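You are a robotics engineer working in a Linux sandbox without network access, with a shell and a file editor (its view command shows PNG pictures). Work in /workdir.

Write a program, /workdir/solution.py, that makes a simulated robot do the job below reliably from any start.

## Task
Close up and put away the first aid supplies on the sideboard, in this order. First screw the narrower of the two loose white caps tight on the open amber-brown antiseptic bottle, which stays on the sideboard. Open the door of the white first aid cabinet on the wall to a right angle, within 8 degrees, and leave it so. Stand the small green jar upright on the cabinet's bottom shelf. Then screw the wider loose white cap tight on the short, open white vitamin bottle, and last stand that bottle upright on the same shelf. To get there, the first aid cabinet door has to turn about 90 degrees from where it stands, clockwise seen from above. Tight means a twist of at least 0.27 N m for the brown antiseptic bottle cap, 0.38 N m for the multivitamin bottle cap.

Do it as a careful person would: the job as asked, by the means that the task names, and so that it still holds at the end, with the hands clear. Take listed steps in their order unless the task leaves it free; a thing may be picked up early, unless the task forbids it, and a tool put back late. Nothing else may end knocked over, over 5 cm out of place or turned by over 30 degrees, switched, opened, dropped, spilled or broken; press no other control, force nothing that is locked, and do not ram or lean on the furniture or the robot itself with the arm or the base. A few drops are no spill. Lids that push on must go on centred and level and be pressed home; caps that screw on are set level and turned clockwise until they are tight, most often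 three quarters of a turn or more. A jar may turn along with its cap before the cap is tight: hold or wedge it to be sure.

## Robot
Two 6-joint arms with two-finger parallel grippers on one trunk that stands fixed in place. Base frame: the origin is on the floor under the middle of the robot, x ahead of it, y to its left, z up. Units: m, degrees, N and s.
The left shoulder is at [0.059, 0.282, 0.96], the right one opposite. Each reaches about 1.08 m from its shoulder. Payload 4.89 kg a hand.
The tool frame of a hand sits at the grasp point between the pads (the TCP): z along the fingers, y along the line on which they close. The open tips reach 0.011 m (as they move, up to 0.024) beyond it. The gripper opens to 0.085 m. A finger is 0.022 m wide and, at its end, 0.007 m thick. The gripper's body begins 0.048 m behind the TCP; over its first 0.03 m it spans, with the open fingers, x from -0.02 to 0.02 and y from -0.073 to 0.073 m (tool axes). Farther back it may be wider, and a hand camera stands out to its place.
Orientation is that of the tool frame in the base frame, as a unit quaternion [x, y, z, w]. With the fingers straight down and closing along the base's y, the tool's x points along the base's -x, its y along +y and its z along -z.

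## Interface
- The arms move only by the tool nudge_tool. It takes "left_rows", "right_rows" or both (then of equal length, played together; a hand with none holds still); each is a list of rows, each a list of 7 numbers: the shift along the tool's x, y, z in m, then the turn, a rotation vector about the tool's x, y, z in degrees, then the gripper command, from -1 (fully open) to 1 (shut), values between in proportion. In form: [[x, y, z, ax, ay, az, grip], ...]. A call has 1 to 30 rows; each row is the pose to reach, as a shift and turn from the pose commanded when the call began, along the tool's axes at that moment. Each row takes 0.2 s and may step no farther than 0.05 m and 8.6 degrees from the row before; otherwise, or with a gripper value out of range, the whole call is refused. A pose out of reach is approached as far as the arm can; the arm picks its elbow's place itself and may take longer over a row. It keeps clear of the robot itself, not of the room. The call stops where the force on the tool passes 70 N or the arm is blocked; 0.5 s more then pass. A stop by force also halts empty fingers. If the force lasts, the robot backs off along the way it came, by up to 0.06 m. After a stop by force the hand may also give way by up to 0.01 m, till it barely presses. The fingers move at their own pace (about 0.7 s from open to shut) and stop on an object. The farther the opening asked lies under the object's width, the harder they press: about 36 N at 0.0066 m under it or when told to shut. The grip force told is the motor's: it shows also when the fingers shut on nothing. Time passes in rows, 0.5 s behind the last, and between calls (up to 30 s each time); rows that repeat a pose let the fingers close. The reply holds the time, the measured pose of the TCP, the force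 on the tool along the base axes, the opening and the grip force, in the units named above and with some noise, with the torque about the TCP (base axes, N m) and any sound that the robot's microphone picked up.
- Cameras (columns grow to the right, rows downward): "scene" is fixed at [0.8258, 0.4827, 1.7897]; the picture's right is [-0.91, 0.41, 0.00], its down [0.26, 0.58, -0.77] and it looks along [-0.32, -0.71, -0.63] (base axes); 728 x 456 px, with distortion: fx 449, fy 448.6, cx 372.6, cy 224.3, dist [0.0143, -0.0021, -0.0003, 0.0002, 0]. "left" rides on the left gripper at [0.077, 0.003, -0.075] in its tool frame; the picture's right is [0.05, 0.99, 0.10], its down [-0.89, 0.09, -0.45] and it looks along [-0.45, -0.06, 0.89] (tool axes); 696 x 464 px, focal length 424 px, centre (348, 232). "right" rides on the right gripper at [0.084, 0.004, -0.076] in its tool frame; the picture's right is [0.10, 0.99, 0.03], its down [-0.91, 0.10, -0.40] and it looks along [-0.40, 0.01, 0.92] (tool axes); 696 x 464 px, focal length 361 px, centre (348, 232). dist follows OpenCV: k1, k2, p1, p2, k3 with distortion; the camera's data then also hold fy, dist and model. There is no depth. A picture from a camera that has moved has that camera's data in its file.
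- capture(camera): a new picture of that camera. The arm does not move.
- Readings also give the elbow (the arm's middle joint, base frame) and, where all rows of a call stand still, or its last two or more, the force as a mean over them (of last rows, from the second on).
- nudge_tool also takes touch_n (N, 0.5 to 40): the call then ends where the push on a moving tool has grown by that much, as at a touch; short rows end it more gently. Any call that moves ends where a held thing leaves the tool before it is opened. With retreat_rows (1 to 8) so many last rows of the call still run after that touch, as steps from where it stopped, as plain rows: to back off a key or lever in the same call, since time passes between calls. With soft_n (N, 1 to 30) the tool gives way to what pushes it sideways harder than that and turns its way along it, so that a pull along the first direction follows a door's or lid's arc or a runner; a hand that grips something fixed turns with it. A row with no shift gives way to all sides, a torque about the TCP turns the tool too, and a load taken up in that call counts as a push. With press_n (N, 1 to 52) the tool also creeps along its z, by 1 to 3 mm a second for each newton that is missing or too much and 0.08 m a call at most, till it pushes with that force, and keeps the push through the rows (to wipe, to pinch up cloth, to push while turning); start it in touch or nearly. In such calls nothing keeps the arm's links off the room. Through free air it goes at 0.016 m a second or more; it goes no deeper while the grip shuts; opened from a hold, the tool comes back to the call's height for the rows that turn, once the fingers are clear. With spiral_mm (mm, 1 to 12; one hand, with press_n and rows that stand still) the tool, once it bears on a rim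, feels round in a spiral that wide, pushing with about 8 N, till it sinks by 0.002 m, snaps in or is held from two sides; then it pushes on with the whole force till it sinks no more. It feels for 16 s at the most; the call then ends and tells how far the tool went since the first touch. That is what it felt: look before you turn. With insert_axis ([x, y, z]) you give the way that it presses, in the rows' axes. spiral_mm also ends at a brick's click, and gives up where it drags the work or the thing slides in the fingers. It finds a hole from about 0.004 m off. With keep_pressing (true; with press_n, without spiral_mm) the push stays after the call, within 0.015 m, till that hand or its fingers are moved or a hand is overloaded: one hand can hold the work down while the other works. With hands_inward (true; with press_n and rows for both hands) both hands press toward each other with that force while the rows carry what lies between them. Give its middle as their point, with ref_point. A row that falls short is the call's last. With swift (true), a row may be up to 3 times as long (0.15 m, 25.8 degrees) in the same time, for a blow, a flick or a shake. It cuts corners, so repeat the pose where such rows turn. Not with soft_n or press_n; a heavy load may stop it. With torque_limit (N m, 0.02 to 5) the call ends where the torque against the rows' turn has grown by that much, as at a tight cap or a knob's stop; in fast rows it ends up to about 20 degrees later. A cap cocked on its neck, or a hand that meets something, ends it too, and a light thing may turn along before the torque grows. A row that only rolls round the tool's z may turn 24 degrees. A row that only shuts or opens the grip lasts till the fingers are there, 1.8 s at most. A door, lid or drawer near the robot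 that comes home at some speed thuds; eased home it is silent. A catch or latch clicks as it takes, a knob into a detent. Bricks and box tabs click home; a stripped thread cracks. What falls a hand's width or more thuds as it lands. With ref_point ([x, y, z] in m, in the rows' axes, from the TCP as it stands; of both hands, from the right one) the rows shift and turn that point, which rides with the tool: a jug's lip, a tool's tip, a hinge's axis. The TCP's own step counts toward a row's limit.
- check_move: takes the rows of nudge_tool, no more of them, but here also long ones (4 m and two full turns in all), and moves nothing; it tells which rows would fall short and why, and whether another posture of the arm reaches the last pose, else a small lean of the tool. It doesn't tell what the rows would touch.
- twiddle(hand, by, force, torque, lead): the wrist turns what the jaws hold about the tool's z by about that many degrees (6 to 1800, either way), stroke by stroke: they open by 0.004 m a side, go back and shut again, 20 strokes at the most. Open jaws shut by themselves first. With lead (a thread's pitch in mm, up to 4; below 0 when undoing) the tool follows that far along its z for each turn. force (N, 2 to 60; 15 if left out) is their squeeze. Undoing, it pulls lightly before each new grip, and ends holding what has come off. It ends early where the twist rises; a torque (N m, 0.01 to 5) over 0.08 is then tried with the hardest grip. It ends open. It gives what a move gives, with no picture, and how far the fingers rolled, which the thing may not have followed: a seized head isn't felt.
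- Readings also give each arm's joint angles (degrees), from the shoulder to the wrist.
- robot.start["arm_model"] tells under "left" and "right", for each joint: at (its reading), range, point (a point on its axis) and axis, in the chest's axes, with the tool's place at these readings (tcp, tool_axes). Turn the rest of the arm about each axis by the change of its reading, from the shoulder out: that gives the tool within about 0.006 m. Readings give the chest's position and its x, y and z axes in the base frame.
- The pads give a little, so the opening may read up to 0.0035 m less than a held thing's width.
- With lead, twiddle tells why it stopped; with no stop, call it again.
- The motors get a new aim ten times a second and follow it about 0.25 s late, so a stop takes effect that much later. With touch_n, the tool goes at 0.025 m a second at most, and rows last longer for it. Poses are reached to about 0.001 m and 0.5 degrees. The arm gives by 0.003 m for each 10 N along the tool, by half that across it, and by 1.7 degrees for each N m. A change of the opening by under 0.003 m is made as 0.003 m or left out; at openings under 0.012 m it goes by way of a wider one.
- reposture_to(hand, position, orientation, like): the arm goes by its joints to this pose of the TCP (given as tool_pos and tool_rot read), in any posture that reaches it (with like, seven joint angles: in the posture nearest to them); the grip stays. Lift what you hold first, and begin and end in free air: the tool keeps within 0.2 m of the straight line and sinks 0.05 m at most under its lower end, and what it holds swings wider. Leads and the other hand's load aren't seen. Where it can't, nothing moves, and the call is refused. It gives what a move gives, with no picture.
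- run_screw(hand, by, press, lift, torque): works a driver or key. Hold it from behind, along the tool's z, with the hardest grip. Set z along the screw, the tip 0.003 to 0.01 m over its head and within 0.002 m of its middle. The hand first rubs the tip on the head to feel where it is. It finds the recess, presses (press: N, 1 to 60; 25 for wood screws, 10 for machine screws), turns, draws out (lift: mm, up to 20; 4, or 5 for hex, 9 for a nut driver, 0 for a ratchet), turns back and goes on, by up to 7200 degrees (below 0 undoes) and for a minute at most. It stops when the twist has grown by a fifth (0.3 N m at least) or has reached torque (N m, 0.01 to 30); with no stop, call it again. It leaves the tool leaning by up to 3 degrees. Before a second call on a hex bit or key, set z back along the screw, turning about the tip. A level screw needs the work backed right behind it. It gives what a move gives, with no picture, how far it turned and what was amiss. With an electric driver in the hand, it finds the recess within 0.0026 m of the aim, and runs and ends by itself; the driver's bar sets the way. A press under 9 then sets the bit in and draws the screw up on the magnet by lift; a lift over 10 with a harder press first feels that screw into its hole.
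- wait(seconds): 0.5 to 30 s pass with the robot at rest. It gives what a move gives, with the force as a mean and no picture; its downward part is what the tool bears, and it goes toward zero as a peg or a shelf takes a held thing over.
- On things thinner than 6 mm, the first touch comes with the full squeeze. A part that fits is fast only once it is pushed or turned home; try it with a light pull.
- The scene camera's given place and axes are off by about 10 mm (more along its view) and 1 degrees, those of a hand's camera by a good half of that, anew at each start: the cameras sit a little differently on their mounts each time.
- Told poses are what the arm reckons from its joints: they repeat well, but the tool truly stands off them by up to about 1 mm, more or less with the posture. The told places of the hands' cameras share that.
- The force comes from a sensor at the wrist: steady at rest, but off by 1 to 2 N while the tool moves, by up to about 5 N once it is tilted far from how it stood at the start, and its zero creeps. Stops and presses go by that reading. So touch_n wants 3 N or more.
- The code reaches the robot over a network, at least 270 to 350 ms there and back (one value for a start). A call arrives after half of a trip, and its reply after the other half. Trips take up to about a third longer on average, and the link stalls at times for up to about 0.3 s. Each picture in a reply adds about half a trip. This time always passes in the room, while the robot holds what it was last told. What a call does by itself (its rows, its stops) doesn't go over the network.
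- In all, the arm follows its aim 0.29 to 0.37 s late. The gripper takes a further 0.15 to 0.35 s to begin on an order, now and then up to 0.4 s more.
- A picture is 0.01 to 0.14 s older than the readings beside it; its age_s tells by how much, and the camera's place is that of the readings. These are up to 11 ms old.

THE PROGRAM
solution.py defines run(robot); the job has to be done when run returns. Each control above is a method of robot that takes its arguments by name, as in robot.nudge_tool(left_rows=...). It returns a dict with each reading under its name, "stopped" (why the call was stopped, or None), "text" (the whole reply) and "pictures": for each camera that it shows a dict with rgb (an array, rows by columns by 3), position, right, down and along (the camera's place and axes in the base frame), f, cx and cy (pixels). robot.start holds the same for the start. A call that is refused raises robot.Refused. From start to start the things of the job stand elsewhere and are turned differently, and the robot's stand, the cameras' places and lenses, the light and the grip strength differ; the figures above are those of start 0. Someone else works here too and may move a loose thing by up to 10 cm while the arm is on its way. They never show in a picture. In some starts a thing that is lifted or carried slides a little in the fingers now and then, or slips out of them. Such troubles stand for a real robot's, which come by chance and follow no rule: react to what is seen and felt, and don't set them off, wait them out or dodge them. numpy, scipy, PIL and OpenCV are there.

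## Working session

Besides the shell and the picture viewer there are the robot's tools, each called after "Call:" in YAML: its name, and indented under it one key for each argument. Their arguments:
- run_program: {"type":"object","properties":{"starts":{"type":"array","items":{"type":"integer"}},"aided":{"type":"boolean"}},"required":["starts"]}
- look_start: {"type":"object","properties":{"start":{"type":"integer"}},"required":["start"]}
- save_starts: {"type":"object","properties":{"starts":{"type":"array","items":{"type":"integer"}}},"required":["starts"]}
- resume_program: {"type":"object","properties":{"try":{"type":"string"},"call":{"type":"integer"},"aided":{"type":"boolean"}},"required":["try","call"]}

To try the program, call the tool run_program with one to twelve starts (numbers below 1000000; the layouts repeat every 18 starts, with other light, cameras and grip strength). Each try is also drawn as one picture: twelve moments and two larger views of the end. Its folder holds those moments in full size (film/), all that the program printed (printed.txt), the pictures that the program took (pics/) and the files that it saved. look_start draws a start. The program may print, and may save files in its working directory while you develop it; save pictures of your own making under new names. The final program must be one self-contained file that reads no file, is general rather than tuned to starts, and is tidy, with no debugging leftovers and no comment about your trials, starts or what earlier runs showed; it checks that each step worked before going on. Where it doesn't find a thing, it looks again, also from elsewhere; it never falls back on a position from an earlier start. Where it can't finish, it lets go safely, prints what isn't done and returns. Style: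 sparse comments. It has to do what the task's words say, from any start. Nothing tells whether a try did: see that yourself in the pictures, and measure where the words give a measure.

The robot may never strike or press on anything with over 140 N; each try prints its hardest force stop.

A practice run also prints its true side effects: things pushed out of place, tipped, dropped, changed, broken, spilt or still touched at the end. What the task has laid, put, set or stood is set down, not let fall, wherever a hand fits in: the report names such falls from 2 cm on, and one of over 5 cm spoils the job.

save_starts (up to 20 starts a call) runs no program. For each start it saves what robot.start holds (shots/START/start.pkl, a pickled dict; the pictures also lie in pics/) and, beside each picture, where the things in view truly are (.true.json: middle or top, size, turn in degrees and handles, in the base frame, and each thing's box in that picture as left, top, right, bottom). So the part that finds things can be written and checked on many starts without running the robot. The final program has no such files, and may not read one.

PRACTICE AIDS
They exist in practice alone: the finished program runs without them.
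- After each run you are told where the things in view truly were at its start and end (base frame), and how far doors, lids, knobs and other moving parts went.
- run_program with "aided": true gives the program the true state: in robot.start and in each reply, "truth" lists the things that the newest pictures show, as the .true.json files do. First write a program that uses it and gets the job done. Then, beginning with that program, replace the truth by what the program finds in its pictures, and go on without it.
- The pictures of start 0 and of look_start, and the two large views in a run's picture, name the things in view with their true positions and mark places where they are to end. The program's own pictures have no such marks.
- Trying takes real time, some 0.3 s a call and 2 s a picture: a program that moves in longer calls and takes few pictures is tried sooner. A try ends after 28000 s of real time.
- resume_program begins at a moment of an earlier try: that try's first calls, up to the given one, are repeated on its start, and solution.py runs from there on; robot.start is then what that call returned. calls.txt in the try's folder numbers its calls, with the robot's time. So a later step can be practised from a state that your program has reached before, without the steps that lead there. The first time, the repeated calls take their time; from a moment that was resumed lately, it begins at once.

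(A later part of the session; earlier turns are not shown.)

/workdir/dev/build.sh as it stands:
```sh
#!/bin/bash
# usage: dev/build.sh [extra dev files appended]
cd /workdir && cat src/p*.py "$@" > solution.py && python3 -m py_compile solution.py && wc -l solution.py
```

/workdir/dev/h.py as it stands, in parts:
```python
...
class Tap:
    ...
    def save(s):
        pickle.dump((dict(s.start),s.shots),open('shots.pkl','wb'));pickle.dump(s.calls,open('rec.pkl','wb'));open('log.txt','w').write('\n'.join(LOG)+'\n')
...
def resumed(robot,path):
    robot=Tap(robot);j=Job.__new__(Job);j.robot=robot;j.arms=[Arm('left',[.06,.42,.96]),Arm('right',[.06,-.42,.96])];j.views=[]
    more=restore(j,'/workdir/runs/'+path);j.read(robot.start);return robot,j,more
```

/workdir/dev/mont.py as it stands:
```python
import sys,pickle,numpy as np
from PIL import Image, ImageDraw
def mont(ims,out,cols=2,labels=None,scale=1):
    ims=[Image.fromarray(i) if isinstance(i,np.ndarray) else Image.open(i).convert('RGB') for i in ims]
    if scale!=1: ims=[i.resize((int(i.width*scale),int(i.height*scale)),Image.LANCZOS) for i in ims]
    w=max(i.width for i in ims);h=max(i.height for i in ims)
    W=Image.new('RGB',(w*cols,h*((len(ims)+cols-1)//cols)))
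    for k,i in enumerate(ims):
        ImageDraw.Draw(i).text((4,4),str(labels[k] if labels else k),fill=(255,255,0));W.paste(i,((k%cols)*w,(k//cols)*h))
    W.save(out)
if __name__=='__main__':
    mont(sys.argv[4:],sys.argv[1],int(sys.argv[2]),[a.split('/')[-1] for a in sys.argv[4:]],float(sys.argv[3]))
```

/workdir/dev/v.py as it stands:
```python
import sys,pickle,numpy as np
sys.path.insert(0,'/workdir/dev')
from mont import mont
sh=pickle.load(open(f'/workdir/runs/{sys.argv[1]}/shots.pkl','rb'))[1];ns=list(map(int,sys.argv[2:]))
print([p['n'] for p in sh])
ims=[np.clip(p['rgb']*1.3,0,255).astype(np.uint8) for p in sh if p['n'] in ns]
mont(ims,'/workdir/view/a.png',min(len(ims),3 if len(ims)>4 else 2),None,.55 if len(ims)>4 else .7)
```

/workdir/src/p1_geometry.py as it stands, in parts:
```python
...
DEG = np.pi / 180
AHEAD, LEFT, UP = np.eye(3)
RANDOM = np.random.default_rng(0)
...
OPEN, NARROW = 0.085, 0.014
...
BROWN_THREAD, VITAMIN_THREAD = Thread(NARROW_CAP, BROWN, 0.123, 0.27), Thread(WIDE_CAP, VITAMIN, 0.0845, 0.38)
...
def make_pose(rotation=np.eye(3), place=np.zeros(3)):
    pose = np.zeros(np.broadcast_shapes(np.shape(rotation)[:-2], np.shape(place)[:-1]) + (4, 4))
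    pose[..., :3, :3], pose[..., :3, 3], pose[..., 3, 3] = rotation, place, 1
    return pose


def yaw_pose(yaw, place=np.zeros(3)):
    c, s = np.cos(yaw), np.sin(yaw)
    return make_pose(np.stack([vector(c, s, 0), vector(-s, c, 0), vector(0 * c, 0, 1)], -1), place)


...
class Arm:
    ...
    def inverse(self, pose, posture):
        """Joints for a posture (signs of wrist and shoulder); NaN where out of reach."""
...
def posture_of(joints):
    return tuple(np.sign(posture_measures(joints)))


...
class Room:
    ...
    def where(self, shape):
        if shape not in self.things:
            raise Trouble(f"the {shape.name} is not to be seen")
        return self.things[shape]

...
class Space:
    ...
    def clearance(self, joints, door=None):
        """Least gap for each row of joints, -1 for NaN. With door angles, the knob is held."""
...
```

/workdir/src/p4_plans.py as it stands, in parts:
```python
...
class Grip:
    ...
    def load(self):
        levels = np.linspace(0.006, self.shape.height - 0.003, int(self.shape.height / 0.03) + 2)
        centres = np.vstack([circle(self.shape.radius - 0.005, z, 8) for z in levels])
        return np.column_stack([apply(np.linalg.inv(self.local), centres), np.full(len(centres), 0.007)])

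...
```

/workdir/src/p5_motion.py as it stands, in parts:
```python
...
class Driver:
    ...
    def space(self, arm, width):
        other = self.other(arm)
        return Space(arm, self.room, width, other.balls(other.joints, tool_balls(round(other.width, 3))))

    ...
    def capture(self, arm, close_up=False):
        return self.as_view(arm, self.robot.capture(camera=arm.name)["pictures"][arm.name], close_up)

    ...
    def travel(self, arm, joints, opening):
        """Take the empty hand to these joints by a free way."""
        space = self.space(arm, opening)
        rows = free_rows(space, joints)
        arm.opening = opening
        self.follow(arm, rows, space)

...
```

View /workdir/runs/030_start349/film.png

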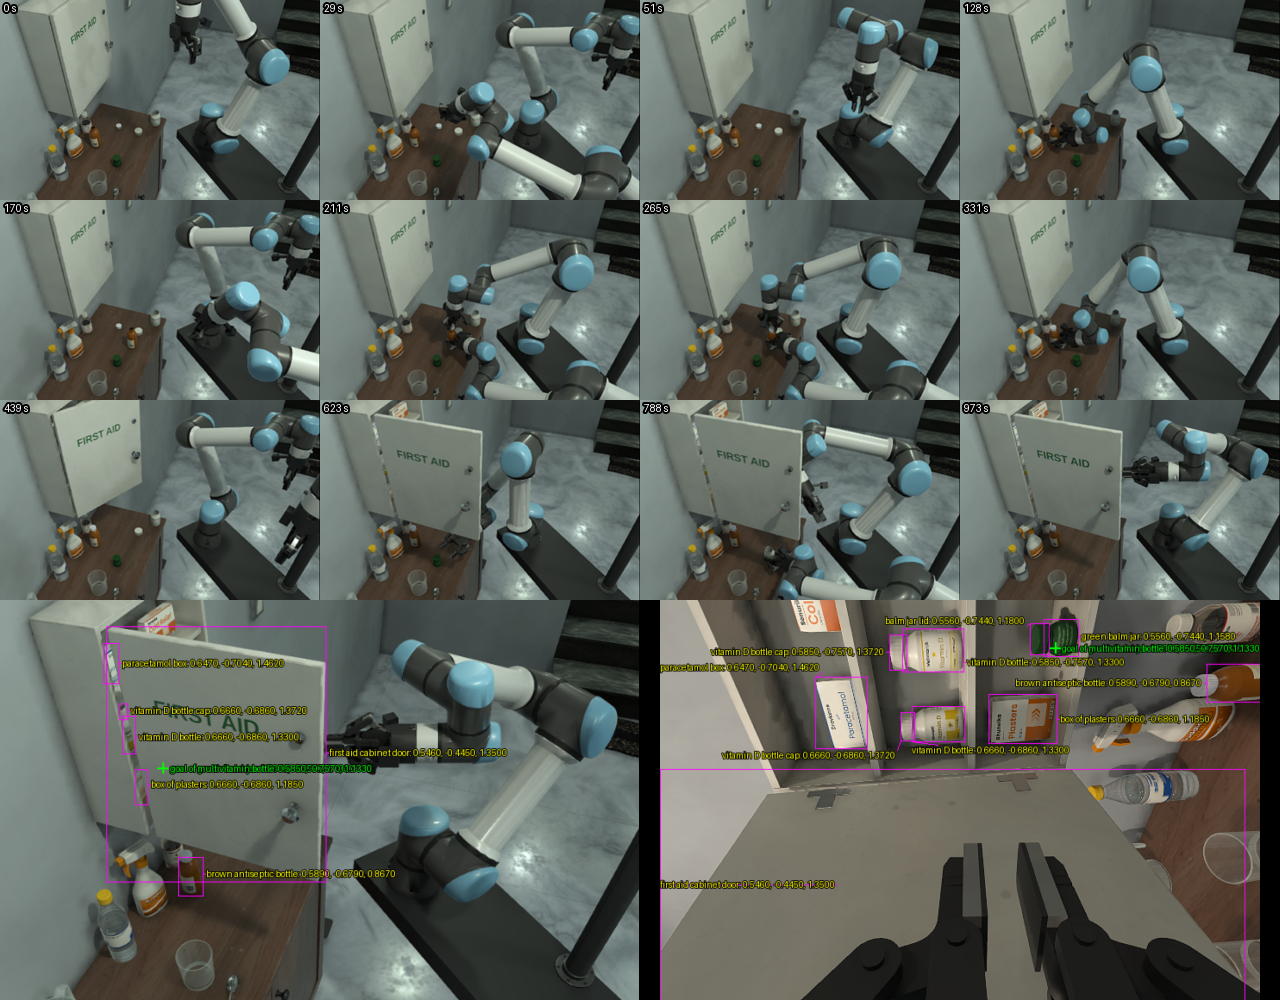

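```bash
cd /workdir && cat > solution.py <<'E'
def run(robot):
    for cam in ("left","right","scene"):
        o=robot.capture(camera=cam)
        t=o.get("truth") or []
        t=t['things'] if isinstance(t,dict) else t
        print(cam,[ (x['name'],x['centre']) for x in t if 'tablet' in x['name'] or x['name']=='multivitamin bottle'])
E
sed -n 170,250p runs/030_start349/calls.txt | cut -c1-110 | awk 'NR%1==0' | head -90
```

```text
170 699.0 s nudge_tool
171 700.8 s reposture_to
172 707.5 s nudge_tool
173 707.8 s capture
174 711.4 s nudge_tool
175 713.8 s nudge_tool
176 715.9 s nudge_tool
177 720.3 s nudge_tool
178 724.4 s nudge_tool
179 727.0 s nudge_tool
180 728.9 s nudge_tool
181 731.5 s nudge_tool
182 731.8 s capture
183 741.5 s nudge_tool
184 747.1 s nudge_tool
185 752.6 s nudge_tool
186 758.2 s nudge_tool
187 765.1 s nudge_tool
188 766.8 s reposture_to
189 773.1 s nudge_tool
190 773.4 s capture
191 777.0 s nudge_tool
192 779.4 s nudge_tool
193 788.3 s nudge_tool
194 794.6 s nudge_tool
195 795.0 s capture
196 798.5 s nudge_tool
197 800.3 s nudge_tool
198 803.4 s nudge_tool
199 807.8 s nudge_tool
200 808.1 s capture
201 810.6 s nudge_tool
202 813.3 s nudge_tool
203 821.1 s nudge_tool
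204 822.8 s nudge_tool
205 825.4 s nudge_tool
206 829.9 s nudge_tool
207 834.1 s nudge_tool
208 834.4 s capture
209 837.9 s nudge_tool
210 840.1 s nudge_tool
211 841.9 s nudge_tool
212 846.8 s nudge_tool
213 848.4 s nudge_tool
214 853.1 s nudge_tool
215 854.9 s nudge_tool
216 859.9 s nudge_tool
217 861.5 s nudge_tool
218 866.3 s nudge_tool
219 868.0 s nudge_tool
220 872.1 s nudge_tool
221 873.2 s nudge_tool
222 874.4 s nudge_tool
223 875.9 s nudge_tool
224 878.5 s nudge_tool
225 880.0 s nudge_tool
226 882.6 s nudge_tool
227 898.0 s nudge_tool
228 899.7 s reposture_to
229 903.8 s nudge_tool
230 908.0 s nudge_tool
231 916.9 s nudge_tool
232 918.5 s reposture_to
233 924.2 s nudge_tool
234 929.8 s nudge_tool
235 930.1 s capture
236 933.6 s nudge_tool
237 936.1 s nudge_tool
238 938.8 s nudge_tool
239 944.0 s nudge_tool
240 950.9 s nudge_tool
241 957.9 s nudge_tool
242 962.6 s nudge_tool
243 964.3 s nudge_tool
244 966.9 s nudge_tool
245 967.2 s capture
246 972.2 s nudge_tool
247 972.5 s capture
```

Call:
resume_program:
  try: "030_start349"
  call: 226
  aided: true

```text
start 349: the program ran to its end; ended at 884 s after 3 calls; force stops 0; side effects: tablet tipped; tablet was pushed out of place; picture: runs/031_start349/film.png
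truly, at the start (base frame, m): brown antiseptic bottle middle [0.59, -0.678, 0.867], turned 39.0 degrees; first aid cabinet door middle [0.536, -0.703, 1.35], turned to 0.0 degrees (shut 0.0, open 105.0); green balm jar middle [0.546, -0.511, 0.826], turned 40.0 degrees; multivitamin bottle middle [0.241, -0.655, 0.849], turned 117.0 degrees
truly, at the end (base frame, m): brown antiseptic bottle middle [0.589, -0.679, 0.867], turned 36.0 degrees; first aid cabinet door middle [0.546, -0.445, 1.35], turned to 91.4 degrees (shut 0.0, open 105.0); multivitamin bottle middle [0.481, -0.5, 0.849], turned 117.0 degrees; multivitamin bottle cap middle [0.481, -0.5, 0.891], turned 177.0 degrees; teaspoon middle [0.643, -0.329, 0.808], turned -125.0 degrees; brown antiseptic bottle cap middle [0.589, -0.679, 0.928], turned -36.0 degrees; tumbler middle [0.675, -0.427, 0.847], turned -159.0 degrees; surface cleaner bottle middle [0.706, -0.673, 0.913], turned -157.0 degrees; surface cleaner bottle trigger middle [0.735, -0.661, 0.981], turned to -0.0 degrees (shut 0.0, open 20.0); lid middle [0.804, -0.579, 1.011], turned -70.0 degrees; medicine bottle middle [0.595, -0.791, 0.869], turned -178.0 degrees; box of plasters middle [0.666, -0.686, 1.185], turned -137.0 degrees; water bottle middle [0.804, -0.579, 0.907], turned -70.0 degrees; top sideboard drawer middle [0.788, -0.306, 0.631], slid to 0.0 (shut 0.0, open 0.308); vitamin D bottle middle [0.666, -0.686, 1.33], turned -137.0 degrees
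truly, parts that move: first aid cabinet door turns from 0 (shut) to 105 (open) degrees: 0 at the start, 0 to 91.4 on the way, 91.4 at the end; kitchen scale tare button slides from 0 (shut) to 2 (open) mm: -0 at the start, -0 to -0 on the way, -0 at the end; surface cleaner bottle trigger turns from 0 (shut) to 20 (open) degrees: -0 at the start, -0 to -0 on the way, -0 at the end; right sideboard door turns from 0 (shut) to 108 (open) degrees: 0 at the start, 0 to 0 on the way, 0 at the end; top sideboard drawer slides from 0 (shut) to 308 (open) mm: 0 at the start, 0 to 0 on the way, 0 at the end
left [('multivitamin bottle', [0.481, -0.5, 0.849])]
right [('multivitamin bottle', [0.481, -0.5, 0.849])]
scene [('multivitamin bottle', [0.481, -0.5, 0.849])]
```

Call:
resume_program:
  try: "030_start349"
  call: 194
  aided: true

```text
start 349: the program ran to its end; ended at 796 s after 3 calls; force stops 0; side effects: pill bottle is still touched; picture: runs/032_start349/film.png
truly, at the start (base frame, m): brown antiseptic bottle middle [0.59, -0.678, 0.867], turned 39.0 degrees; first aid cabinet door middle [0.536, -0.703, 1.35], turned to 0.0 degrees (shut 0.0, open 105.0); green balm jar middle [0.546, -0.511, 0.826], turned 40.0 degrees; multivitamin bottle middle [0.241, -0.655, 0.849], turned 117.0 degrees
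truly, at the end (base frame, m): brown antiseptic bottle middle [0.589, -0.679, 0.867], turned 36.0 degrees; first aid cabinet door middle [0.546, -0.445, 1.35], turned to 91.4 degrees (shut 0.0, open 105.0); multivitamin bottle middle [0.481, -0.5, 0.849], turned 116.0 degrees; multivitamin bottle cap middle [0.357, -0.643, 0.81], turned 38.0 degrees; tumbler middle [0.675, -0.427, 0.847], turned -159.0 degrees; teaspoon middle [0.643, -0.329, 0.808], turned -125.0 degrees; brown antiseptic bottle cap middle [0.589, -0.679, 0.928], turned -36.0 degrees; medicine bottle middle [0.595, -0.791, 0.869], turned -178.0 degrees; surface cleaner bottle middle [0.706, -0.673, 0.913], turned -157.0 degrees; surface cleaner bottle trigger middle [0.735, -0.661, 0.981], turned to -0.0 degrees (shut 0.0, open 20.0); water bottle middle [0.804, -0.579, 0.907], turned -70.0 degrees; lid middle [0.804, -0.579, 1.011], turned -70.0 degrees; top sideboard drawer middle [0.788, -0.306, 0.631], slid to 0.0 (shut 0.0, open 0.308); box of plasters middle [0.666, -0.686, 1.185], turned -137.0 degrees; right sideboard door middle [0.361, -0.515, 0.425], turned to 0.0 degrees (shut 0.0, open 108.0)
truly, parts that move: first aid cabinet door turns from 0 (shut) to 105 (open) degrees: 0 at the start, 0 to 91.4 on the way, 91.4 at the end; kitchen scale tare button slides from 0 (shut) to 2 (open) mm: -0 at the start, -0 to -0 on the way, -0 at the end; surface cleaner bottle trigger turns from 0 (shut) to 20 (open) degrees: -0 at the start, -0 to -0 on the way, -0 at the end; right sideboard door turns from 0 (shut) to 108 (open) degrees: 0 at the start, 0 to 0 on the way, 0 at the end; top sideboard drawer slides from 0 (shut) to 308 (open) mm: 0 at the start, 0 to 0 on the way, 0 at the end
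left [('multivitamin bottle', [0.481, -0.5, 0.849])]
right [('multivitamin bottle', [0.481, -0.5, 0.849])]
scene [('multivitamin bottle', [0.481, -0.5, 0.849])]
```

```bash
cd /workdir && ls runs/019_start7 | tr '\n' ' '; (cat runs/019_start7/log.txt 2>/dev/null || cat runs/019_start7/printed.txt) | tail -28 | cut -c1-200
```

```text
calls.txt film film.png k0.pkl k1.pkl k2.pkl k3.pkl k4.pkl k5.pkl k6.pkl k7.pkl pics printed.txt shots.pkl solution.py 


























DONE 7 cpu 125
```

Call:
resume_program:
  try: "030_start349"
  call: 208
  aided: true

```text
start 349: the program ran to its end; ended at 836 s after 3 calls; force stops 0; side effects: tablet tipped; tablet was pushed out of place; pill bottle is still touched; picture: runs/033_start349/film.png
truly, at the start (base frame, m): brown antiseptic bottle middle [0.59, -0.678, 0.867], turned 39.0 degrees; first aid cabinet door middle [0.536, -0.703, 1.35], turned to 0.0 degrees (shut 0.0, open 105.0); green balm jar middle [0.546, -0.511, 0.826], turned 40.0 degrees; multivitamin bottle middle [0.241, -0.655, 0.849], turned 117.0 degrees
truly, at the end (base frame, m): brown antiseptic bottle middle [0.589, -0.679, 0.867], turned 36.0 degrees; first aid cabinet door middle [0.546, -0.445, 1.35], turned to 91.4 degrees (shut 0.0, open 105.0); multivitamin bottle middle [0.482, -0.5, 0.849], turned 117.0 degrees; multivitamin bottle cap middle [0.482, -0.499, 0.894], turned 87.0 degrees; tumbler middle [0.675, -0.427, 0.847], turned -159.0 degrees; teaspoon middle [0.643, -0.329, 0.808], turned -125.0 degrees; brown antiseptic bottle cap middle [0.589, -0.679, 0.928], turned -36.0 degrees; surface cleaner bottle middle [0.706, -0.673, 0.913], turned -157.0 degrees; surface cleaner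 bottle trigger middle [0.735, -0.661, 0.981], turned to -0.0 degrees (shut 0.0, open 20.0); medicine bottle middle [0.595, -0.791, 0.869], turned -178.0 degrees; lid middle [0.804, -0.579, 1.011], turned -70.0 degrees; box of plasters middle [0.666, -0.686, 1.185], turned -137.0 degrees; water bottle middle [0.804, -0.579, 0.907], turned -70.0 degrees; tumbler middle [0.75, -0.246, 0.847], turned -124.0 degrees; top sideboard drawer middle [0.788, -0.306, 0.631], slid to 0.0 (shut 0.0, open 0.308); right sideboard door middle [0.361, -0.515, 0.425], turned to 0.0 degrees (shut 0.0, open 108.0)
truly, parts that move: first aid cabinet door turns from 0 (shut) to 105 (open) degrees: 0 at the start, 0 to 91.4 on the way, 91.4 at the end; surface cleaner bottle trigger turns from 0 (shut) to 20 (open) degrees: -0 at the start, -0 to -0 on the way, -0 at the end; top sideboard drawer slides from 0 (shut) to 308 (open) mm: 0 at the start, 0 to 0 on the way, 0 at the end; right sideboard door turns from 0 (shut) to 108 (open) degrees: 0 at the start, 0 to 0 on the way, 0 at the end
left [('multivitamin bottle', [0.482, -0.5, 0.849])]
right [('multivitamin bottle', [0.482, -0.5, 0.849])]
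scene [('multivitamin bottle', [0.482, -0.5, 0.849])]
```

```bash
cd /workdir && python3 - <<'E'
import pickle,numpy as np
R=pickle.load(open('runs/030_start349/rec.pkl','rb'))
for n in range(191,227):
    if n in R:
        k,a,o=R[n];h='left' if 'left_rows' in a else 'right'
        print(n,h,len(a[h+'_rows']),{q:v for q,v in a.items() if 'rows' not in q and q!='insert_axis'},'L',o['left_width'],o['left_finger_force'],o['left_force'],'R',o['right_width'],o['right_force'],o['right_torque'][2])
E
```

```text
191 left 12 {} L 0.066 0.1 [-2.6, -0.8, -2.7] R 0.014 [0.1, -0.1, -0.5] -0.01
192 left 1 {} L 0.0476 70.3 [-2.9, -0.8, -2.6] R 0.014 [0.3, 0.0, -0.8] 0.0
193 right 27 {} L 0.0476 70.9 [-3.0, -0.5, -1.9] R 0.0584 [0.8, 1.3, 0.9] 0.1
194 right 27 {} L 0.0476 70.2 [-3.3, -0.4, -2.7] R 0.0584 [-0.1, 0.0, -0.1] 0.01
196 right 12 {} L 0.0476 70.5 [-3.1, -0.2, -2.3] R 0.0584 [-0.2, 0.4, 0.1] 0.01
197 right 1 {} L 0.0476 70.7 [-2.9, -0.6, -2.6] R 0.0432 [-0.1, 0.3, 0.5] 0.01
198 right 11 {} L 0.0476 70.5 [-2.9, -0.4, -2.5] R 0.0432 [0.1, -0.6, 0.0] 0.0
199 right 17 {} L 0.0476 70.8 [-3.2, -0.9, -2.3] R 0.0432 [-0.3, -0.9, -0.4] -0.01
201 right 7 {} L 0.0476 70.2 [-3.1, -0.5, -2.5] R 0.0432 [0.2, 0.1, -0.5] 0.01
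202 right 19 {'touch_n': 4} L 0.0476 70.5 [-3.0, -0.7, -2.8] R 0.0432 [0.0, -0.9, 0.1] 0.0
203 right 3 {'press_n': 8, 'spiral_mm': 7} L 0.0481 70.5 [-2.5, -1.1, -2.8] R 0.0432 [-0.5, 0.4, 1.1] -0.01
204 right 1 {} L 0.0481 70.3 [-3.1, -1.2, -1.8] R 0.058 [0.4, 0.1, 0.1] 0.0
205 right 8 {} L 0.0481 70.0 [-3.1, -0.8, -1.8] R 0.058 [-0.1, -0.5, -0.4] 0.0
206 right 17 {} L 0.0476 70.7 [-2.7, -0.9, -1.7] R 0.058 [-0.4, -0.5, 0.2] 0.0
207 right 16 {} L 0.0476 70.0 [-2.9, -0.9, -1.3] R 0.058 [0.2, -0.6, -0.4] 0.0
209 right 12 {} L 0.0476 70.6 [-2.8, -0.8, -1.8] R 0.058 [-0.2, -0.8, 0.3] 0.01
210 right 6 {} L 0.0476 70.4 [-2.9, -0.7, -1.7] R 0.058 [0.0, -1.4, 0.2] 0.0
211 right 1 {} L 0.0476 70.7 [-2.4, -0.2, -2.1] R 0.0432 [-0.6, -2.1, 1.1] 0.0
212 right 20 {'torque_limit': 0.2} L 0.0476 70.7 [-3.2, 1.1, -0.9] R 0.0432 [0.4, -2.2, 0.4] 0.0
213 right 1 {} L 0.0476 70.1 [-2.6, -0.2, -2.0] R 0.0575 [0.7, -0.6, -0.3] -0.01
214 right 19 {} L 0.0476 70.5 [-2.6, -0.7, -1.9] R 0.0575 [-0.5, -0.5, -0.2] -0.02
215 right 1 {} L 0.0476 70.4 [-1.7, 0.9, -2.6] R 0.0432 [-1.3, -2.6, 0.3] -0.01
216 right 20 {'torque_limit': 0.2} L 0.0476 70.5 [-2.6, 0.5, -2.9] R 0.0432 [-0.2, -2.0, 1.8] 0.0
217 right 1 {} L 0.0476 70.6 [-3.0, -0.6, -2.0] R 0.058 [0.4, -0.6, -0.2] 0.0
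218 right 19 {} L 0.0476 70.5 [-2.7, -0.6, -1.9] R 0.058 [-0.2, 0.4, -0.4] -0.02
219 right 1 {} L 0.0476 70.4 [-2.1, 0.7, -2.3] R 0.0437 [-1.1, -1.9, 0.4] -0.01
220 right 20 {'torque_limit': 0.2} L 0.0476 70.7 [-1.9, -1.0, -3.0] R 0.0437 [0.0, -0.2, 1.3] 0.1
221 right 1 {} L 0.0476 71.0 [-0.1, -1.9, -3.4] R 0.0437 [-1.3, 0.8, 2.3] 0.55
222 right 1 {} L 0.0476 70.5 [-1.0, -0.4, -3.5] R 0.0437 [-2.2, -0.6, -0.4] 1.08
223 right 1 {} L 0.0476 69.9 [-2.7, -0.9, -3.0] R 0.058 [-1.1, 0.3, -0.4] 0.01
224 right 8 {} L 0.0476 71.2 [-2.3, -0.7, -3.3] R 0.058 [-0.3, -0.4, -0.1] 0.01
225 left 1 {} L 0.066 0.1 [-2.7, -0.8, -3.2] R 0.058 [-0.3, -0.2, -0.1] 0.0
226 left 8 {} L 0.066 0.1 [-2.4, -0.9, -3.3] R 0.058 [-0.3, -0.4, -0.1] 0.0
```

Call:
resume_program:
  try: "030_start349"
  call: 202
  aided: true

```text
start 349: the program ran to its end; ended at 815 s after 3 calls; force stops 0; side effects: pill bottle is still touched; pill bottle/cap is still touched; picture: runs/034_start349/film.png
truly, at the start (base frame, m): brown antiseptic bottle middle [0.59, -0.678, 0.867], turned 39.0 degrees; first aid cabinet door middle [0.536, -0.703, 1.35], turned to 0.0 degrees (shut 0.0, open 105.0); green balm jar middle [0.546, -0.511, 0.826], turned 40.0 degrees; multivitamin bottle middle [0.241, -0.655, 0.849], turned 117.0 degrees
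truly, at the end (base frame, m): brown antiseptic bottle middle [0.589, -0.679, 0.867], turned 36.0 degrees; first aid cabinet door middle [0.546, -0.445, 1.35], turned to 91.4 degrees (shut 0.0, open 105.0); multivitamin bottle middle [0.481, -0.5, 0.849], turned 116.0 degrees; multivitamin bottle cap middle [0.485, -0.502, 0.906], turned 87.0 degrees; brown antiseptic bottle cap middle [0.589, -0.679, 0.928], turned -36.0 degrees; tumbler middle [0.675, -0.427, 0.847], turned -159.0 degrees; teaspoon middle [0.643, -0.329, 0.808], turned -125.0 degrees; surface cleaner bottle middle [0.706, -0.673, 0.913], turned -157.0 degrees; surface cleaner bottle trigger middle [0.735, -0.661, 0.981], turned to -0.0 degrees (shut 0.0, open 20.0); medicine bottle middle [0.595, -0.791, 0.869], turned -178.0 degrees; water bottle middle [0.804, -0.579, 0.907], turned -70.0 degrees; lid middle [0.804, -0.579, 1.011], turned -70.0 degrees; box of plasters middle [0.666, -0.686, 1.185], turned -137.0 degrees; top sideboard drawer middle [0.788, -0.306, 0.631], slid to 0.0 (shut 0.0, open 0.308); right sideboard door middle [0.361, -0.515, 0.425], turned to 0.0 degrees (shut 0.0, open 108.0)
truly, parts that move: first aid cabinet door turns from 0 (shut) to 105 (open) degrees: 0 at the start, 0 to 91.4 on the way, 91.4 at the end; surface cleaner bottle trigger turns from 0 (shut) to 20 (open) degrees: -0 at the start, -0 to -0 on the way, -0 at the end; top sideboard drawer slides from 0 (shut) to 308 (open) mm: 0 at the start, 0 to 0 on the way, 0 at the end; right sideboard door turns from 0 (shut) to 108 (open) degrees: 0 at the start, 0 to 0 on the way, 0 at the end
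left [('multivitamin bottle', [0.481, -0.5, 0.849])]
right [('multivitamin bottle', [0.481, -0.5, 0.849])]
scene [('multivitamin bottle', [0.481, -0.5, 0.849])]
```

```bash
cd /workdir && python3 dev/v.py 030_start349 195 200 208 190 | tail -c 100; grep -v '^$' runs/019_start7/printed.txt | tail -5 | cut -c1-200
```

```text
121, 123, 130, 133, 136, 138, 141, 151, 153, 158, 169, 173, 182, 190, 195, 200, 208, 235, 245, 247]
  held # 237 [-1.1  1.  -1.2] 0 0.0467
  lower True [-0.0001 -0.0003 -0.0002 -0.0031]
  sight #241 vitamin bottle agr 0.81 fill 0.82 off [-1.7 -1.   0. ] err [-0.5 -1.5  0.4] 0
kept k7 call 241 t 903
DONE 7 cpu 125
```

View /workdir/view/a.png

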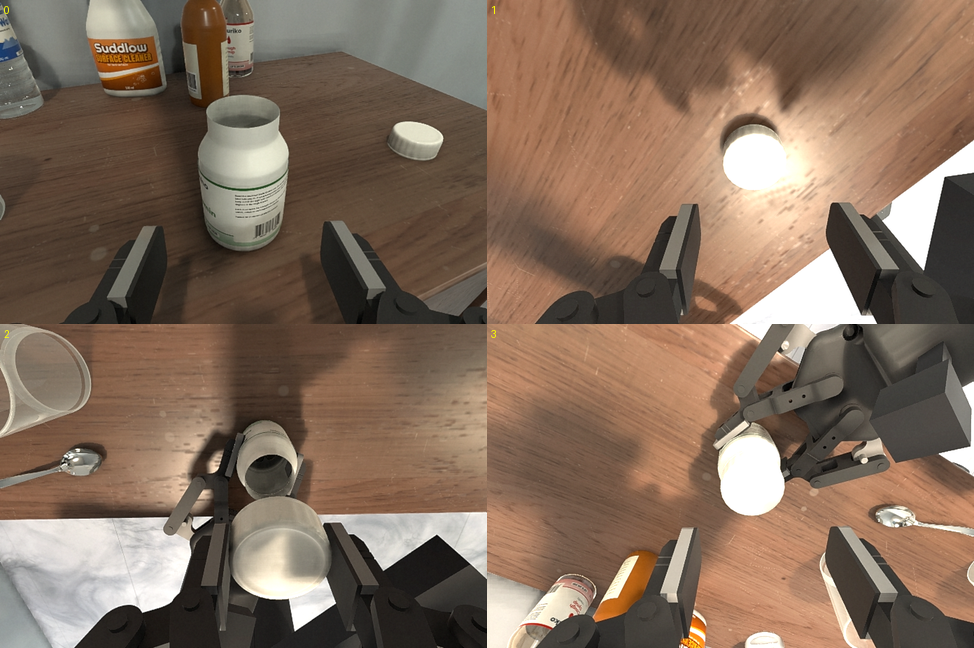

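```bash
cd /workdir && grep -v '^$' runs/019_start7/printed.txt | grep -E "touch|spiral|sight.*(vitamin|wide)" | tail -9 | cut -c1-160; for r in runs/029* runs/030*; do echo -n "${r##*start}: "; grep -E "^touch|^spiral" $r/log.txt | sed 's/touch/t/;s/spiral/s/' | tr '\n' ' '; echo; done
```

```text
  sight #149 vitamin bottle agr 0.79 fill 0.65 off [-0.2 -0.3  0. ] err [ 0.3 -0.3 -0.5] 0
  sight #159 vitamin bottle agr 0.75 fill 0.51 off [-0.2  1.2  0. ] err [ 0.8 -0.2 -0.5] 0
  sight #166 vitamin bottle agr 0.87 fill 0.78 off [-0.5 -0.2  0. ] err [ 0.3 -0.4 -0.5] 0
  sight #171 wide cap agr 0.83 fill 0.83 off [ 0.3 -0.6  0. ] err [ 0.6 -0.4 -0.5] 0
  sight #177 wide cap agr 0.73 fill 0.82 off [0.8 1.2 0. ] err [ 1.3  1.1 -0.4] 0
  touch [ 0.0007 -0.0004  0.0011  0.0016]
  sight #183 wide cap agr 0.69 fill 0.78 off [ 0.7 -1.2  0. ] err [ 0.9  0.7 -1. ] 0
  sight #231 vitamin bottle agr 0.81 fill 0.82 off [ 0.6 -1.2  0. ] err [ 0.8 -1.  -0.5] 0
  sight #241 vitamin bottle agr 0.81 fill 0.82 off [-1.7 -1.   0. ] err [-0.5 -1.5  0.4] 0
306: t [-0.5 0.4 -2.1] t [ 0.6 0.1 -1.3] 
307: t [-0.1 0.7 0.7] t [ 0. -0.7 0.5] 
308: t [-0.2 0.2 -1.5] t [ 0.1 -0.1 9.1] s [-1.8 0.5 -2.5] 
309: t [ 0.3 -0.6 -0.6] t [0.3 0.3 0.9] 
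310: t [-0.2 0.4 8.5] s [ 0.5 -1.6 -0.2] t [ 0.3 0.3 -0.6] 
311: t [-0.3 -0.2 0.4] t [ 0.2 0. 10.1] s [ 1. -5. -1.6] 
312: t [ 0.1 0.1 -0.5] t [-0.7 0.1 10.8] s [ 0. 2.5 -0.2] 
313: t [-0.5 -0.3 8.6] s [-0.6 -2.2 -0.3] t [0. 0.6 9.4] s [ 2.2 -1.5 -2. ] 
314: t [-0.5 -0.1 2.1] s [ 4.7 -1.1 -6.6] t [-0.1 -0.2 7.1] s [ 2.6 -4.6 -4.5] 
315: 
316: t [ 0.2 -0. 7.4] s [ 0.7 -0.4 -1.2] t [-0.2 -0.4 6.4] s [-0.4 -1.9 -4.8] 
317: t [ 0.4 -0. 9.4] s [ 1.5 -0. 0.3] t [ 0.1 0.1 -0.8] 
318: t [0.4 0.7 2.2] s [ 0.1 -4.1 -6.5] t [-0.3 -0.1 0.6] 
319: t [-0.2 -0.2 10.3] s [2.5 0.8 1.6] t [-0.2 0.3 0.6] 
324: t [ 0.1 -0. 0.8] t [-0.2 0.8 0.1] 
330: t [-0.5 0.3 -1.2] t [ 0.1 0.9 -0.7] 
331: t [-0.1 -0.1 -0.6] t [ 0. 0.7 10.8] s [-1.2 0.7 -0.7] 
333: t [-0.3 0.1 -1.8] t [ 0.2 0.5 -0.5] 
334: t [-0.2 -0.6 7.6] s [ 0.5 -0.4 -1.4] t [ 0.2 0.1 10.7] s [ 2.1 -0.7 -1.3] 
348: t [ 0.1 0.4 -0.8] t [ 0.2 -0.8 11.3] s [-0.8 1.3 0. ] 
349: t [ 0.5 -0. -0.3] t [-0. -0.5 10.5] s [-4. -1.1 -0.7] 
352: t [0. 0.9 2.8] s [ 3.5 -1.6 -6.3] t [-0.5 -0. 10.9] s [-5.1 -1.8 10.5] t [-0. 0.6 10. ] s [ 2.4 0.2 -1.4] grep: runs/029_start315/log.txt: No such file or directory
```

```bash
cd /workdir && cat src/p2_pictures.py | sed -n 1,175p
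```

```text
# ---------------------------------------------------------------- pictures

class View:
    """A picture together with the pose of its camera in the room."""

    def __init__(self, camera, picture, robot_balls):
        self.camera, self.rgb, self.robot_balls = camera, np.asarray(picture["rgb"], np.uint8), robot_balls
        self.focal, self.centre = picture["f"], np.array([picture["cx"], picture["cy"]]) - 0.5
        axes = np.column_stack([picture[k] for k in ("right", "down", "along")])
        self.told = make_pose(Rotation.from_matrix(axes).as_matrix(), picture["position"])
        self.pose = self.wood = self.unmasked = None

    def place(self, robot, mount, wood):
        """Set the camera's pose and its tones of the wood, and mask what the robot may hide."""
        self.pose, self.wood = robot @ self.told @ mount, wood
        self.unmasked = np.ones(self.rgb.shape[:2], np.float32)
        return self.mask(apply(robot, self.robot_balls[0]), self.robot_balls[1])

    def mask(self, centres, radii):
        turn = np.linspace(0, 2 * np.pi, 16)[:, None]
        for centre, radius in zip(centres, radii + 0.001):
            way = centre - self.eye
            if way @ self.pose[:3, 2] > 0.01 and np.linalg.norm(way) > 1.1 * radius:
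                across = unit(np.cross(way, self.pose[:3, 0]))
                wide = radius / np.sqrt(1 - radius ** 2 / (way @ way))
                rim = centre + wide * (np.cos(turn) * across + np.sin(turn) * unit(np.cross(way, across)))
                cv2.fillPoly(self.unmasked, [np.clip(self.project(rim), -9999, 9999).astype(np.int32)], 0)
        return self

    @property
    def eye(self):
        return self.pose[:3, 3]

    def project(self, points):
        local = (points - self.eye) @ self.pose[:3, :3]
        return self.centre + self.focal * local[..., :2] / np.maximum(local[..., 2:], 1e-4)

    def rays(self, pixels, pose=None):
        flat = (pixels - self.centre) / self.focal
        return unit(vector(flat[..., 0], flat[..., 1], 1)) @ (self.pose if pose is None else pose)[:3, :3].T

    def sees(self, pixels):
        return sample(self.unmasked, pixels) > 0.99

    @cached_property
    def tones(self):
        """Logarithms of brightness, of red over green and of blue over green."""
        r, g, b = cv2.split(np.log(cv2.GaussianBlur(self.rgb.astype(np.float32), (0, 0), 0.8) + 4))
        return cv2.merge([(r + g + b) / 3, r - g, b - g])

    @cached_property
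    def colours(self):
        """How well each pixel fits each colour, judged against the wood to cancel the light."""
        light, red, blue = cv2.split(cv2.GaussianBlur(self.tones, (0, 0), 0.8) - self.wood)
        pale, warm = 1.7 * blue - 3.8 * red, red - blue
        green = ramp(-red - blue, 0.45, 0.8) * ramp(-red, 0.3, 0.45)
        grey = ramp(pale, 0.45, 0.75) * (1 - green)
        return {"wood": ramp(pale, 0.38, 0.24) * ramp(warm, 0.25, 0.18) * ramp(light, 0.55, 0.4), "green": green,
                "white": grey * ramp(light, -0.3, 0.4), "pale": grey * ramp(light, -0.9, -0.2),
                "amber": ramp(warm, 0.25, 0.42) * ramp(red, 0, 0.1)}

    @cached_property
    def features(self):
        light = self.tones[..., 0] - cv2.GaussianBlur(self.tones[..., 0], (0, 0), 12)
        finder = cv2.SIFT_create(2500, contrastThreshold=0.012, enable_precise_upscale=True)
        points, looks = finder.detectAndCompute((128 + 127 * np.tanh(2.5 * light)).astype(np.uint8),
                                                self.unmasked.astype(np.uint8))
        if looks is None:
            return np.zeros((2, 2)), np.zeros((2, 128))
        return np.array([p.pt for p in points]), np.sqrt(looks / looks.sum(1, keepdims=True))


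def sample(image, pixels):
    """Interpolated values of an image at any array of (column, row); zero outside."""
    flat = np.clip(np.nan_to_num(pixels), -9, 9999).reshape(-1, 2).astype(np.float32)
    padded = np.pad(flat, ((0, 1000 - len(flat) % 1000), (0, 0))).reshape(-1, 1000, 2)
    values = cv2.remap(image, padded, None, cv2.INTER_LINEAR)
    return values.reshape((-1,) + image.shape[2:])[:len(flat)].reshape(pixels.shape[:-1] + image.shape[2:])


def ramp(value, start, end):
    return np.clip((value - start) / (end - start), 0, 1)


def scan(score, best, *stages):
    """Best parameters on ever finer grids; each stage gives the spreads and the step."""
    for spreads, step in stages:
        tries = best + grid(*[np.arange(-spread, spread + step / 2, step) for spread in spreads])
        best = tries[np.argmax(score(tries))]
    return best


def cross_rays(eye_a, rays_a, eye_b, rays_b):
    """Angle by which two rays miss each other, their depths, and their meeting point."""
    normal = np.cross(rays_a, rays_b)
    size = np.linalg.norm(normal, axis=-1) + 1e-9
    depth_a = np.sum(np.cross(eye_b - eye_a, rays_b) * normal, -1) / size ** 2
    depth_b = np.sum(np.cross(eye_b - eye_a, rays_a) * normal, -1) / size ** 2
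    miss = normal @ (eye_b - eye_a) / size / (np.hypot(depth_a, depth_b) + 1e-9)
    middle = (eye_a + rays_a * depth_a[..., None] + eye_b + rays_b * depth_b[..., None]) / 2
    return miss, np.minimum(depth_a, depth_b), middle


def match(a, b):
    """Pixels at which two views show the same details."""
    (pixels_a, looks_a), (pixels_b, looks_b) = a.features, b.features
    unlike = 1 - looks_a @ looks_b.T
    partner = unlike.argmin(1)
    best, second = np.partition(unlike, 1, axis=1)[:, :2].T
    miss, depth, _ = cross_rays(a.eye, a.rays(pixels_a), b.eye, b.rays(pixels_b[partner]))
    good = ((unlike.argmin(0)[partner] == np.arange(len(partner))) & (best < 0.72 * second)
            & (np.abs(miss) < 0.04) & (depth > 0.15) & (depth < 2.5))
    return pixels_a[good], pixels_b[partner[good]]


def calibrate(views):
    """How each hand camera truly sits on its mount, and the points that the views agree on."""
    pairs = [(a, b, *match(a, b)) for a, b in itertools.combinations(views, 2)]
    pairs = [pair for pair in pairs if len(pair[2]) > 8]
    if len(pairs) < 3:
        raise Trouble("the pictures have too little in common")
    expected = np.tile([0.006] * 3 + [0.01] * 3, 2)

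    def mounts(x):
        return {"left": small_pose(x[:6]), "right": small_pose(x[6:])}

    def crossings(x):
        mount = mounts(x)
        for a, b, pixels_a, pixels_b in pairs:
            at_a, at_b = a.pose @ mount[a.camera], b.pose @ mount[b.camera]
            yield cross_rays(at_a[:3, 3], a.rays(pixels_a, at_a), at_b[:3, 3], b.rays(pixels_b, at_b))

    def errors(x):
        return np.concatenate([400 * miss for miss, _, _ in crossings(x)] + [0.4 * x / expected])

    x = np.zeros(12)
    for scale in (3, 1, 0.5):
        x = least_squares(errors, x, loss="cauchy", f_scale=scale, x_scale=expected, ftol=1e-6).x
    return mounts(x), np.concatenate([point[np.abs(miss) < 0.002] for miss, _, point in crossings(x)])


def edge_strength(view, points, normals):
    """Change of tone across an outline, one value per point; NaN where it is not in view."""
    pixels = view.project(points)
    step = unit(view.project(points + 0.001 * normals) - pixels)
    change = np.linalg.norm(sample(view.tones, pixels + step) - sample(view.tones, pixels - step), axis=-1)
    return np.where(view.sees(pixels + 2 * step) & view.sees(pixels - 2 * step), change, np.nan)


def edge_score(view, points, normals):
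    return np.nan_to_num(np.tanh(4 * edge_strength(view, points, normals)) - 0.25)


def edge_offsets(view, points, normals):
    """For each point: how far out the nearby edge lies, its strength, and the size of a pixel."""
    pixel = np.linalg.norm(points - view.eye, axis=1) / view.focal
    step = np.maximum(0.5 * pixel, 0.0002)
    across = points[:, None] + (np.arange(-7, 8) * step[:, None])[..., None] * normals[:, None]
    profile = edge_strength(view, across, normals[:, None])
    peak = np.nan_to_num(profile).argmax(1)
    before, top, after = np.take_along_axis(profile, np.clip(peak, 1, 13)[:, None] + (-1, 0, 1), 1).T
    offset = (peak - 7 + 0.5 * (after - before) / (np.abs(2 * top - before - after) + 1e-6)) * step
    strength = (top - profile.min(1)) * (np.abs(peak - 7) < 7)
    return np.nan_to_num(offset), strength, pixel


def fit_edges(outlines, motions):
    """Amounts of small motions that lay outlines on the edges seen, and the share that agrees.

    An outline is (view, points, normals); `motions` gives each point's velocity for each motion.
    """
    offset, strength, pixel = map(np.concatenate, zip(*(edge_offsets(*outline) for outline in outlines)))
    slopes = np.vstack([np.sum(motions(points) * normals[:, None], -1) for _, points, normals in outlines])
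```

```bash
cd /workdir && cat > dev/e12.py <<'E'

def run(robot):
    robot,j,more=resumed(robot,'030_start349/k7.pkl')
    for a in j.arms: a.aim=a.pose
    arm=j.arms[1];arm.opening=0.058
    foot=j.room.where(VITAMIN_THREAD.closed)
    try:
        for h in (0.21,):
            best=None
            eye=foot+(0,0,h)
            roll=np.arange(0,360,10)*DEG
            lens=make_pose(np.column_stack([AHEAD,-LEFT,-UP]),eye)@yaw_pose(roll)
            q=arm.inverse(lens@np.linalg.inv(j.lenses['right']),posture_of(arm.joints))
            g=j.space(arm,NARROW).clearance(q)
            k=np.argmin(np.where(g>0.008,np.abs(np.nan_to_num(q)-arm.joints).max(1),99));print(g[k])
            j.travel(arm,q[k],NARROW);j.capture(arm)
            print([x for n,x in robot.truth.items() if 'tab' in n])
    finally: robot.save()
E
dev/build.sh dev/h.py dev/e12.py
```

```text
2132 solution.py
```

Call:
resume_program:
  try: "030_start349"
  call: 194
  aided: true

```text
start 349: the program crashed; ended at 795 s after 0 calls; force stops 0; side effects: pill bottle is still touched; picture: runs/035_start349/film.png
truly, at the start (base frame, m): brown antiseptic bottle middle [0.59, -0.678, 0.867], turned 39.0 degrees; first aid cabinet door middle [0.536, -0.703, 1.35], turned to 0.0 degrees (shut 0.0, open 105.0); green balm jar middle [0.546, -0.511, 0.826], turned 40.0 degrees; multivitamin bottle middle [0.241, -0.655, 0.849], turned 117.0 degrees
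truly, at the end (base frame, m): brown antiseptic bottle middle [0.589, -0.679, 0.867], turned 36.0 degrees; first aid cabinet door middle [0.546, -0.445, 1.35], turned to 91.4 degrees (shut 0.0, open 105.0); multivitamin bottle middle [0.481, -0.5, 0.849], turned 116.0 degrees; multivitamin bottle cap middle [0.357, -0.643, 0.81], turned 38.0 degrees; tumbler middle [0.675, -0.427, 0.847], turned -159.0 degrees; teaspoon middle [0.643, -0.329, 0.808], turned -125.0 degrees; brown antiseptic bottle cap middle [0.589, -0.679, 0.928], turned -36.0 degrees; medicine bottle middle [0.595, -0.791, 0.869], turned -178.0 degrees; surface cleaner bottle middle [0.706, -0.673, 0.913], turned -157.0 degrees; surface cleaner bottle trigger middle [0.735, -0.661, 0.981], turned to -0.0 degrees (shut 0.0, open 20.0); water bottle middle [0.804, -0.579, 0.907], turned -70.0 degrees; lid middle [0.804, -0.579, 1.011], turned -70.0 degrees; top sideboard drawer middle [0.788, -0.306, 0.631], slid to 0.0 (shut 0.0, open 0.308); box of plasters middle [0.666, -0.686, 1.185], turned -137.0 degrees; right sideboard door middle [0.361, -0.515, 0.425], turned to 0.0 degrees (shut 0.0, open 108.0)
truly, parts that move: first aid cabinet door turns from 0 (shut) to 105 (open) degrees: 0 at the start, 0 to 91.4 on the way, 91.4 at the end; surface cleaner bottle trigger turns from 0 (shut) to 20 (open) degrees: -0 at the start, -0 to -0 on the way, -0 at the end; top sideboard drawer slides from 0 (shut) to 308 (open) mm: 0 at the start, 0 to 0 on the way, 0 at the end; right sideboard door turns from 0 (shut) to 108 (open) degrees: 0 at the start, 0 to 0 on the way, 0 at the end
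-0.010622522546608393
Traceback (most recent call last):
  File "solution.py", line 2130, in run
    j.travel(arm,q[k],NARROW);j.capture(arm)
    ~~~~~~~~^^^^^^^^^^^^^^^^^
  File "solution.py", line 1529, in travel
    rows = free_rows(space, joints)
  File "solution.py", line 1609, in free_rows
    raise NoWay(f"the {space.arm.name} arm finds no free way")
<run_path>.NoWay: the right arm finds no free way
```

```bash
cd /workdir && cat > dev/e12.py <<'E'

def run(robot):
    robot,j,more=resumed(robot,'030_start349/k7.pkl')
    for a in j.arms: a.aim=a.pose
    arm=j.arms[1];arm.opening=0.058
    foot=j.room.where(VITAMIN_THREAD.closed)
    try:
        n=6000
        eyes=foot+RANDOM.uniform((-.01,-.01,.17),(.01,.01,.26),(n,3))
        lens=make_pose(np.column_stack([AHEAD,-LEFT,-UP]),eyes)@yaw_pose(RANDOM.uniform(0,6.28,n))@make_pose(Rotation.from_rotvec(RANDOM.uniform(-.4,.4,(n,3))*(1,1,0)).as_matrix())
        q=arm.inverse(lens@np.linalg.inv(j.lenses['right']),posture_of(arm.joints))
        g=j.space(arm,0.058).clearance(q)
        k=np.argmin(np.where(g>0.013,eyes[:,2],99));print(g[k],eyes[k])
        j.travel(arm,q[k],0.058);j.capture(arm)
        print([x for n,x in robot.truth.items() if 'tab' in n])
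    finally: robot.save()
E
dev/build.sh dev/h.py dev/e12.py
```

```text
2130 solution.py
```

Call:
resume_program:
  try: "030_start349"
  call: 194
  aided: true

```text
start 349: the program ran to its end; ended at 805 s after 3 calls; force stops 0; side effects: pill bottle is still touched; picture: runs/036_start349/film.png
truly, at the start (base frame, m): brown antiseptic bottle middle [0.59, -0.678, 0.867], turned 39.0 degrees; first aid cabinet door middle [0.536, -0.703, 1.35], turned to 0.0 degrees (shut 0.0, open 105.0); green balm jar middle [0.546, -0.511, 0.826], turned 40.0 degrees; multivitamin bottle middle [0.241, -0.655, 0.849], turned 117.0 degrees
truly, at the end (base frame, m): brown antiseptic bottle middle [0.589, -0.679, 0.867], turned 36.0 degrees; first aid cabinet door middle [0.546, -0.445, 1.35], turned to 91.4 degrees (shut 0.0, open 105.0); multivitamin bottle middle [0.481, -0.5, 0.849], turned 116.0 degrees; white tablet middle [0.477, -0.489, 0.807], turned -70.0 degrees; white tablet middle [0.481, -0.5, 0.807], turned -70.0 degrees; white tablet middle [0.488, -0.491, 0.807], turned -70.0 degrees; white tablet middle [0.469, -0.498, 0.807], turned -70.0 degrees; white tablet middle [0.492, -0.502, 0.807], turned -70.0 degrees; white tablet middle [0.473, -0.509, 0.807], turned -70.0 degrees; white tablet middle [0.485, -0.511, 0.807], turned -70.0 degrees; brown antiseptic bottle cap middle [0.589, -0.679, 0.928], turned -36.0 degrees; multivitamin bottle cap middle [0.357, -0.643, 0.81], turned 38.0 degrees; tumbler middle [0.675, -0.427, 0.847], turned -159.0 degrees; teaspoon middle [0.643, -0.329, 0.808], turned -125.0 degrees; surface cleaner bottle middle [0.706, -0.673, 0.913], turned -157.0 degrees; medicine bottle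 middle [0.595, -0.791, 0.869], turned -178.0 degrees
truly, parts that move: first aid cabinet door turns from 0 (shut) to 105 (open) degrees: 0 at the start, 0 to 91.4 on the way, 91.4 at the end; surface cleaner bottle trigger turns from 0 (shut) to 20 (open) degrees: -0 at the start, -0 to -0 on the way, -0 at the end; top sideboard drawer slides from 0 (shut) to 308 (open) mm: 0 at the start, 0 to 0 on the way, 0 at the end; right sideboard door turns from 0 (shut) to 108 (open) degrees: 0 at the start, 0 to 0 on the way, 0 at the end
0.021644539559660197 [-0.324  0.337  0.17 ]
[{'name': 'white tablet', 'centre': [0.485, -0.511, 0.807], 'size': [0.01, 0.01, 0.004], 'yaw': -70.0, 'tilt': 0, 'foot_top_z': [0.805, 0.809]}]
```

```bash
cd /workdir && ls runs | tail -3 && cat > solution.py <<'E'
def run(robot):
    o=robot.capture(camera="scene")
E
```

```text
034_start349
035_start349
036_start349
```

Call:
resume_program:
  try: "030_start349"
  call: 203
  aided: true

```text
start 349: the program ran to its end; ended at 822 s after 1 calls; force stops 0; side effects: tablet tipped; tablet was pushed out of place; pill bottle is still touched; pill bottle/cap is still touched; picture: runs/037_start349/film.png
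truly, at the start (base frame, m): brown antiseptic bottle middle [0.59, -0.678, 0.867], turned 39.0 degrees; first aid cabinet door middle [0.536, -0.703, 1.35], turned to 0.0 degrees (shut 0.0, open 105.0); green balm jar middle [0.546, -0.511, 0.826], turned 40.0 degrees; multivitamin bottle middle [0.241, -0.655, 0.849], turned 117.0 degrees
truly, at the end (base frame, m): brown antiseptic bottle middle [0.589, -0.679, 0.867], turned 36.0 degrees; first aid cabinet door middle [0.546, -0.445, 1.35], turned to 91.4 degrees (shut 0.0, open 105.0); multivitamin bottle middle [0.481, -0.5, 0.849], turned 117.0 degrees; multivitamin bottle cap middle [0.482, -0.5, 0.894], turned 87.0 degrees; tumbler middle [0.675, -0.427, 0.847], turned -159.0 degrees; brown antiseptic bottle cap middle [0.589, -0.679, 0.928], turned -36.0 degrees; teaspoon middle [0.643, -0.329, 0.808], turned -125.0 degrees; surface cleaner bottle middle [0.706, -0.673, 0.913], turned -157.0 degrees; surface cleaner bottle trigger middle [0.735, -0.661, 0.981], turned to -0.0 degrees (shut 0.0, open 20.0); medicine bottle middle [0.595, -0.791, 0.869], turned -178.0 degrees; water bottle middle [0.804, -0.579, 0.907], turned -70.0 degrees; lid middle [0.804, -0.579, 1.011], turned -70.0 degrees; box of plasters middle [0.666, -0.686, 1.185], turned -137.0 degrees; top sideboard drawer middle [0.788, -0.306, 0.631], slid to 0.0 (shut 0.0, open 0.308); right sideboard door middle [0.361, -0.515, 0.425], turned to 0.0 degrees (shut 0.0, open 108.0)
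truly, parts that move: first aid cabinet door turns from 0 (shut) to 105 (open) degrees: 0 at the start, 0 to 91.4 on the way, 91.4 at the end; surface cleaner bottle trigger turns from 0 (shut) to 20 (open) degrees: -0 at the start, -0 to -0 on the way, -0 at the end; top sideboard drawer slides from 0 (shut) to 308 (open) mm: 0 at the start, 0 to 0 on the way, 0 at the end; right sideboard door turns from 0 (shut) to 108 (open) degrees: 0 at the start, 0 to 0 on the way, 0 at the end
```

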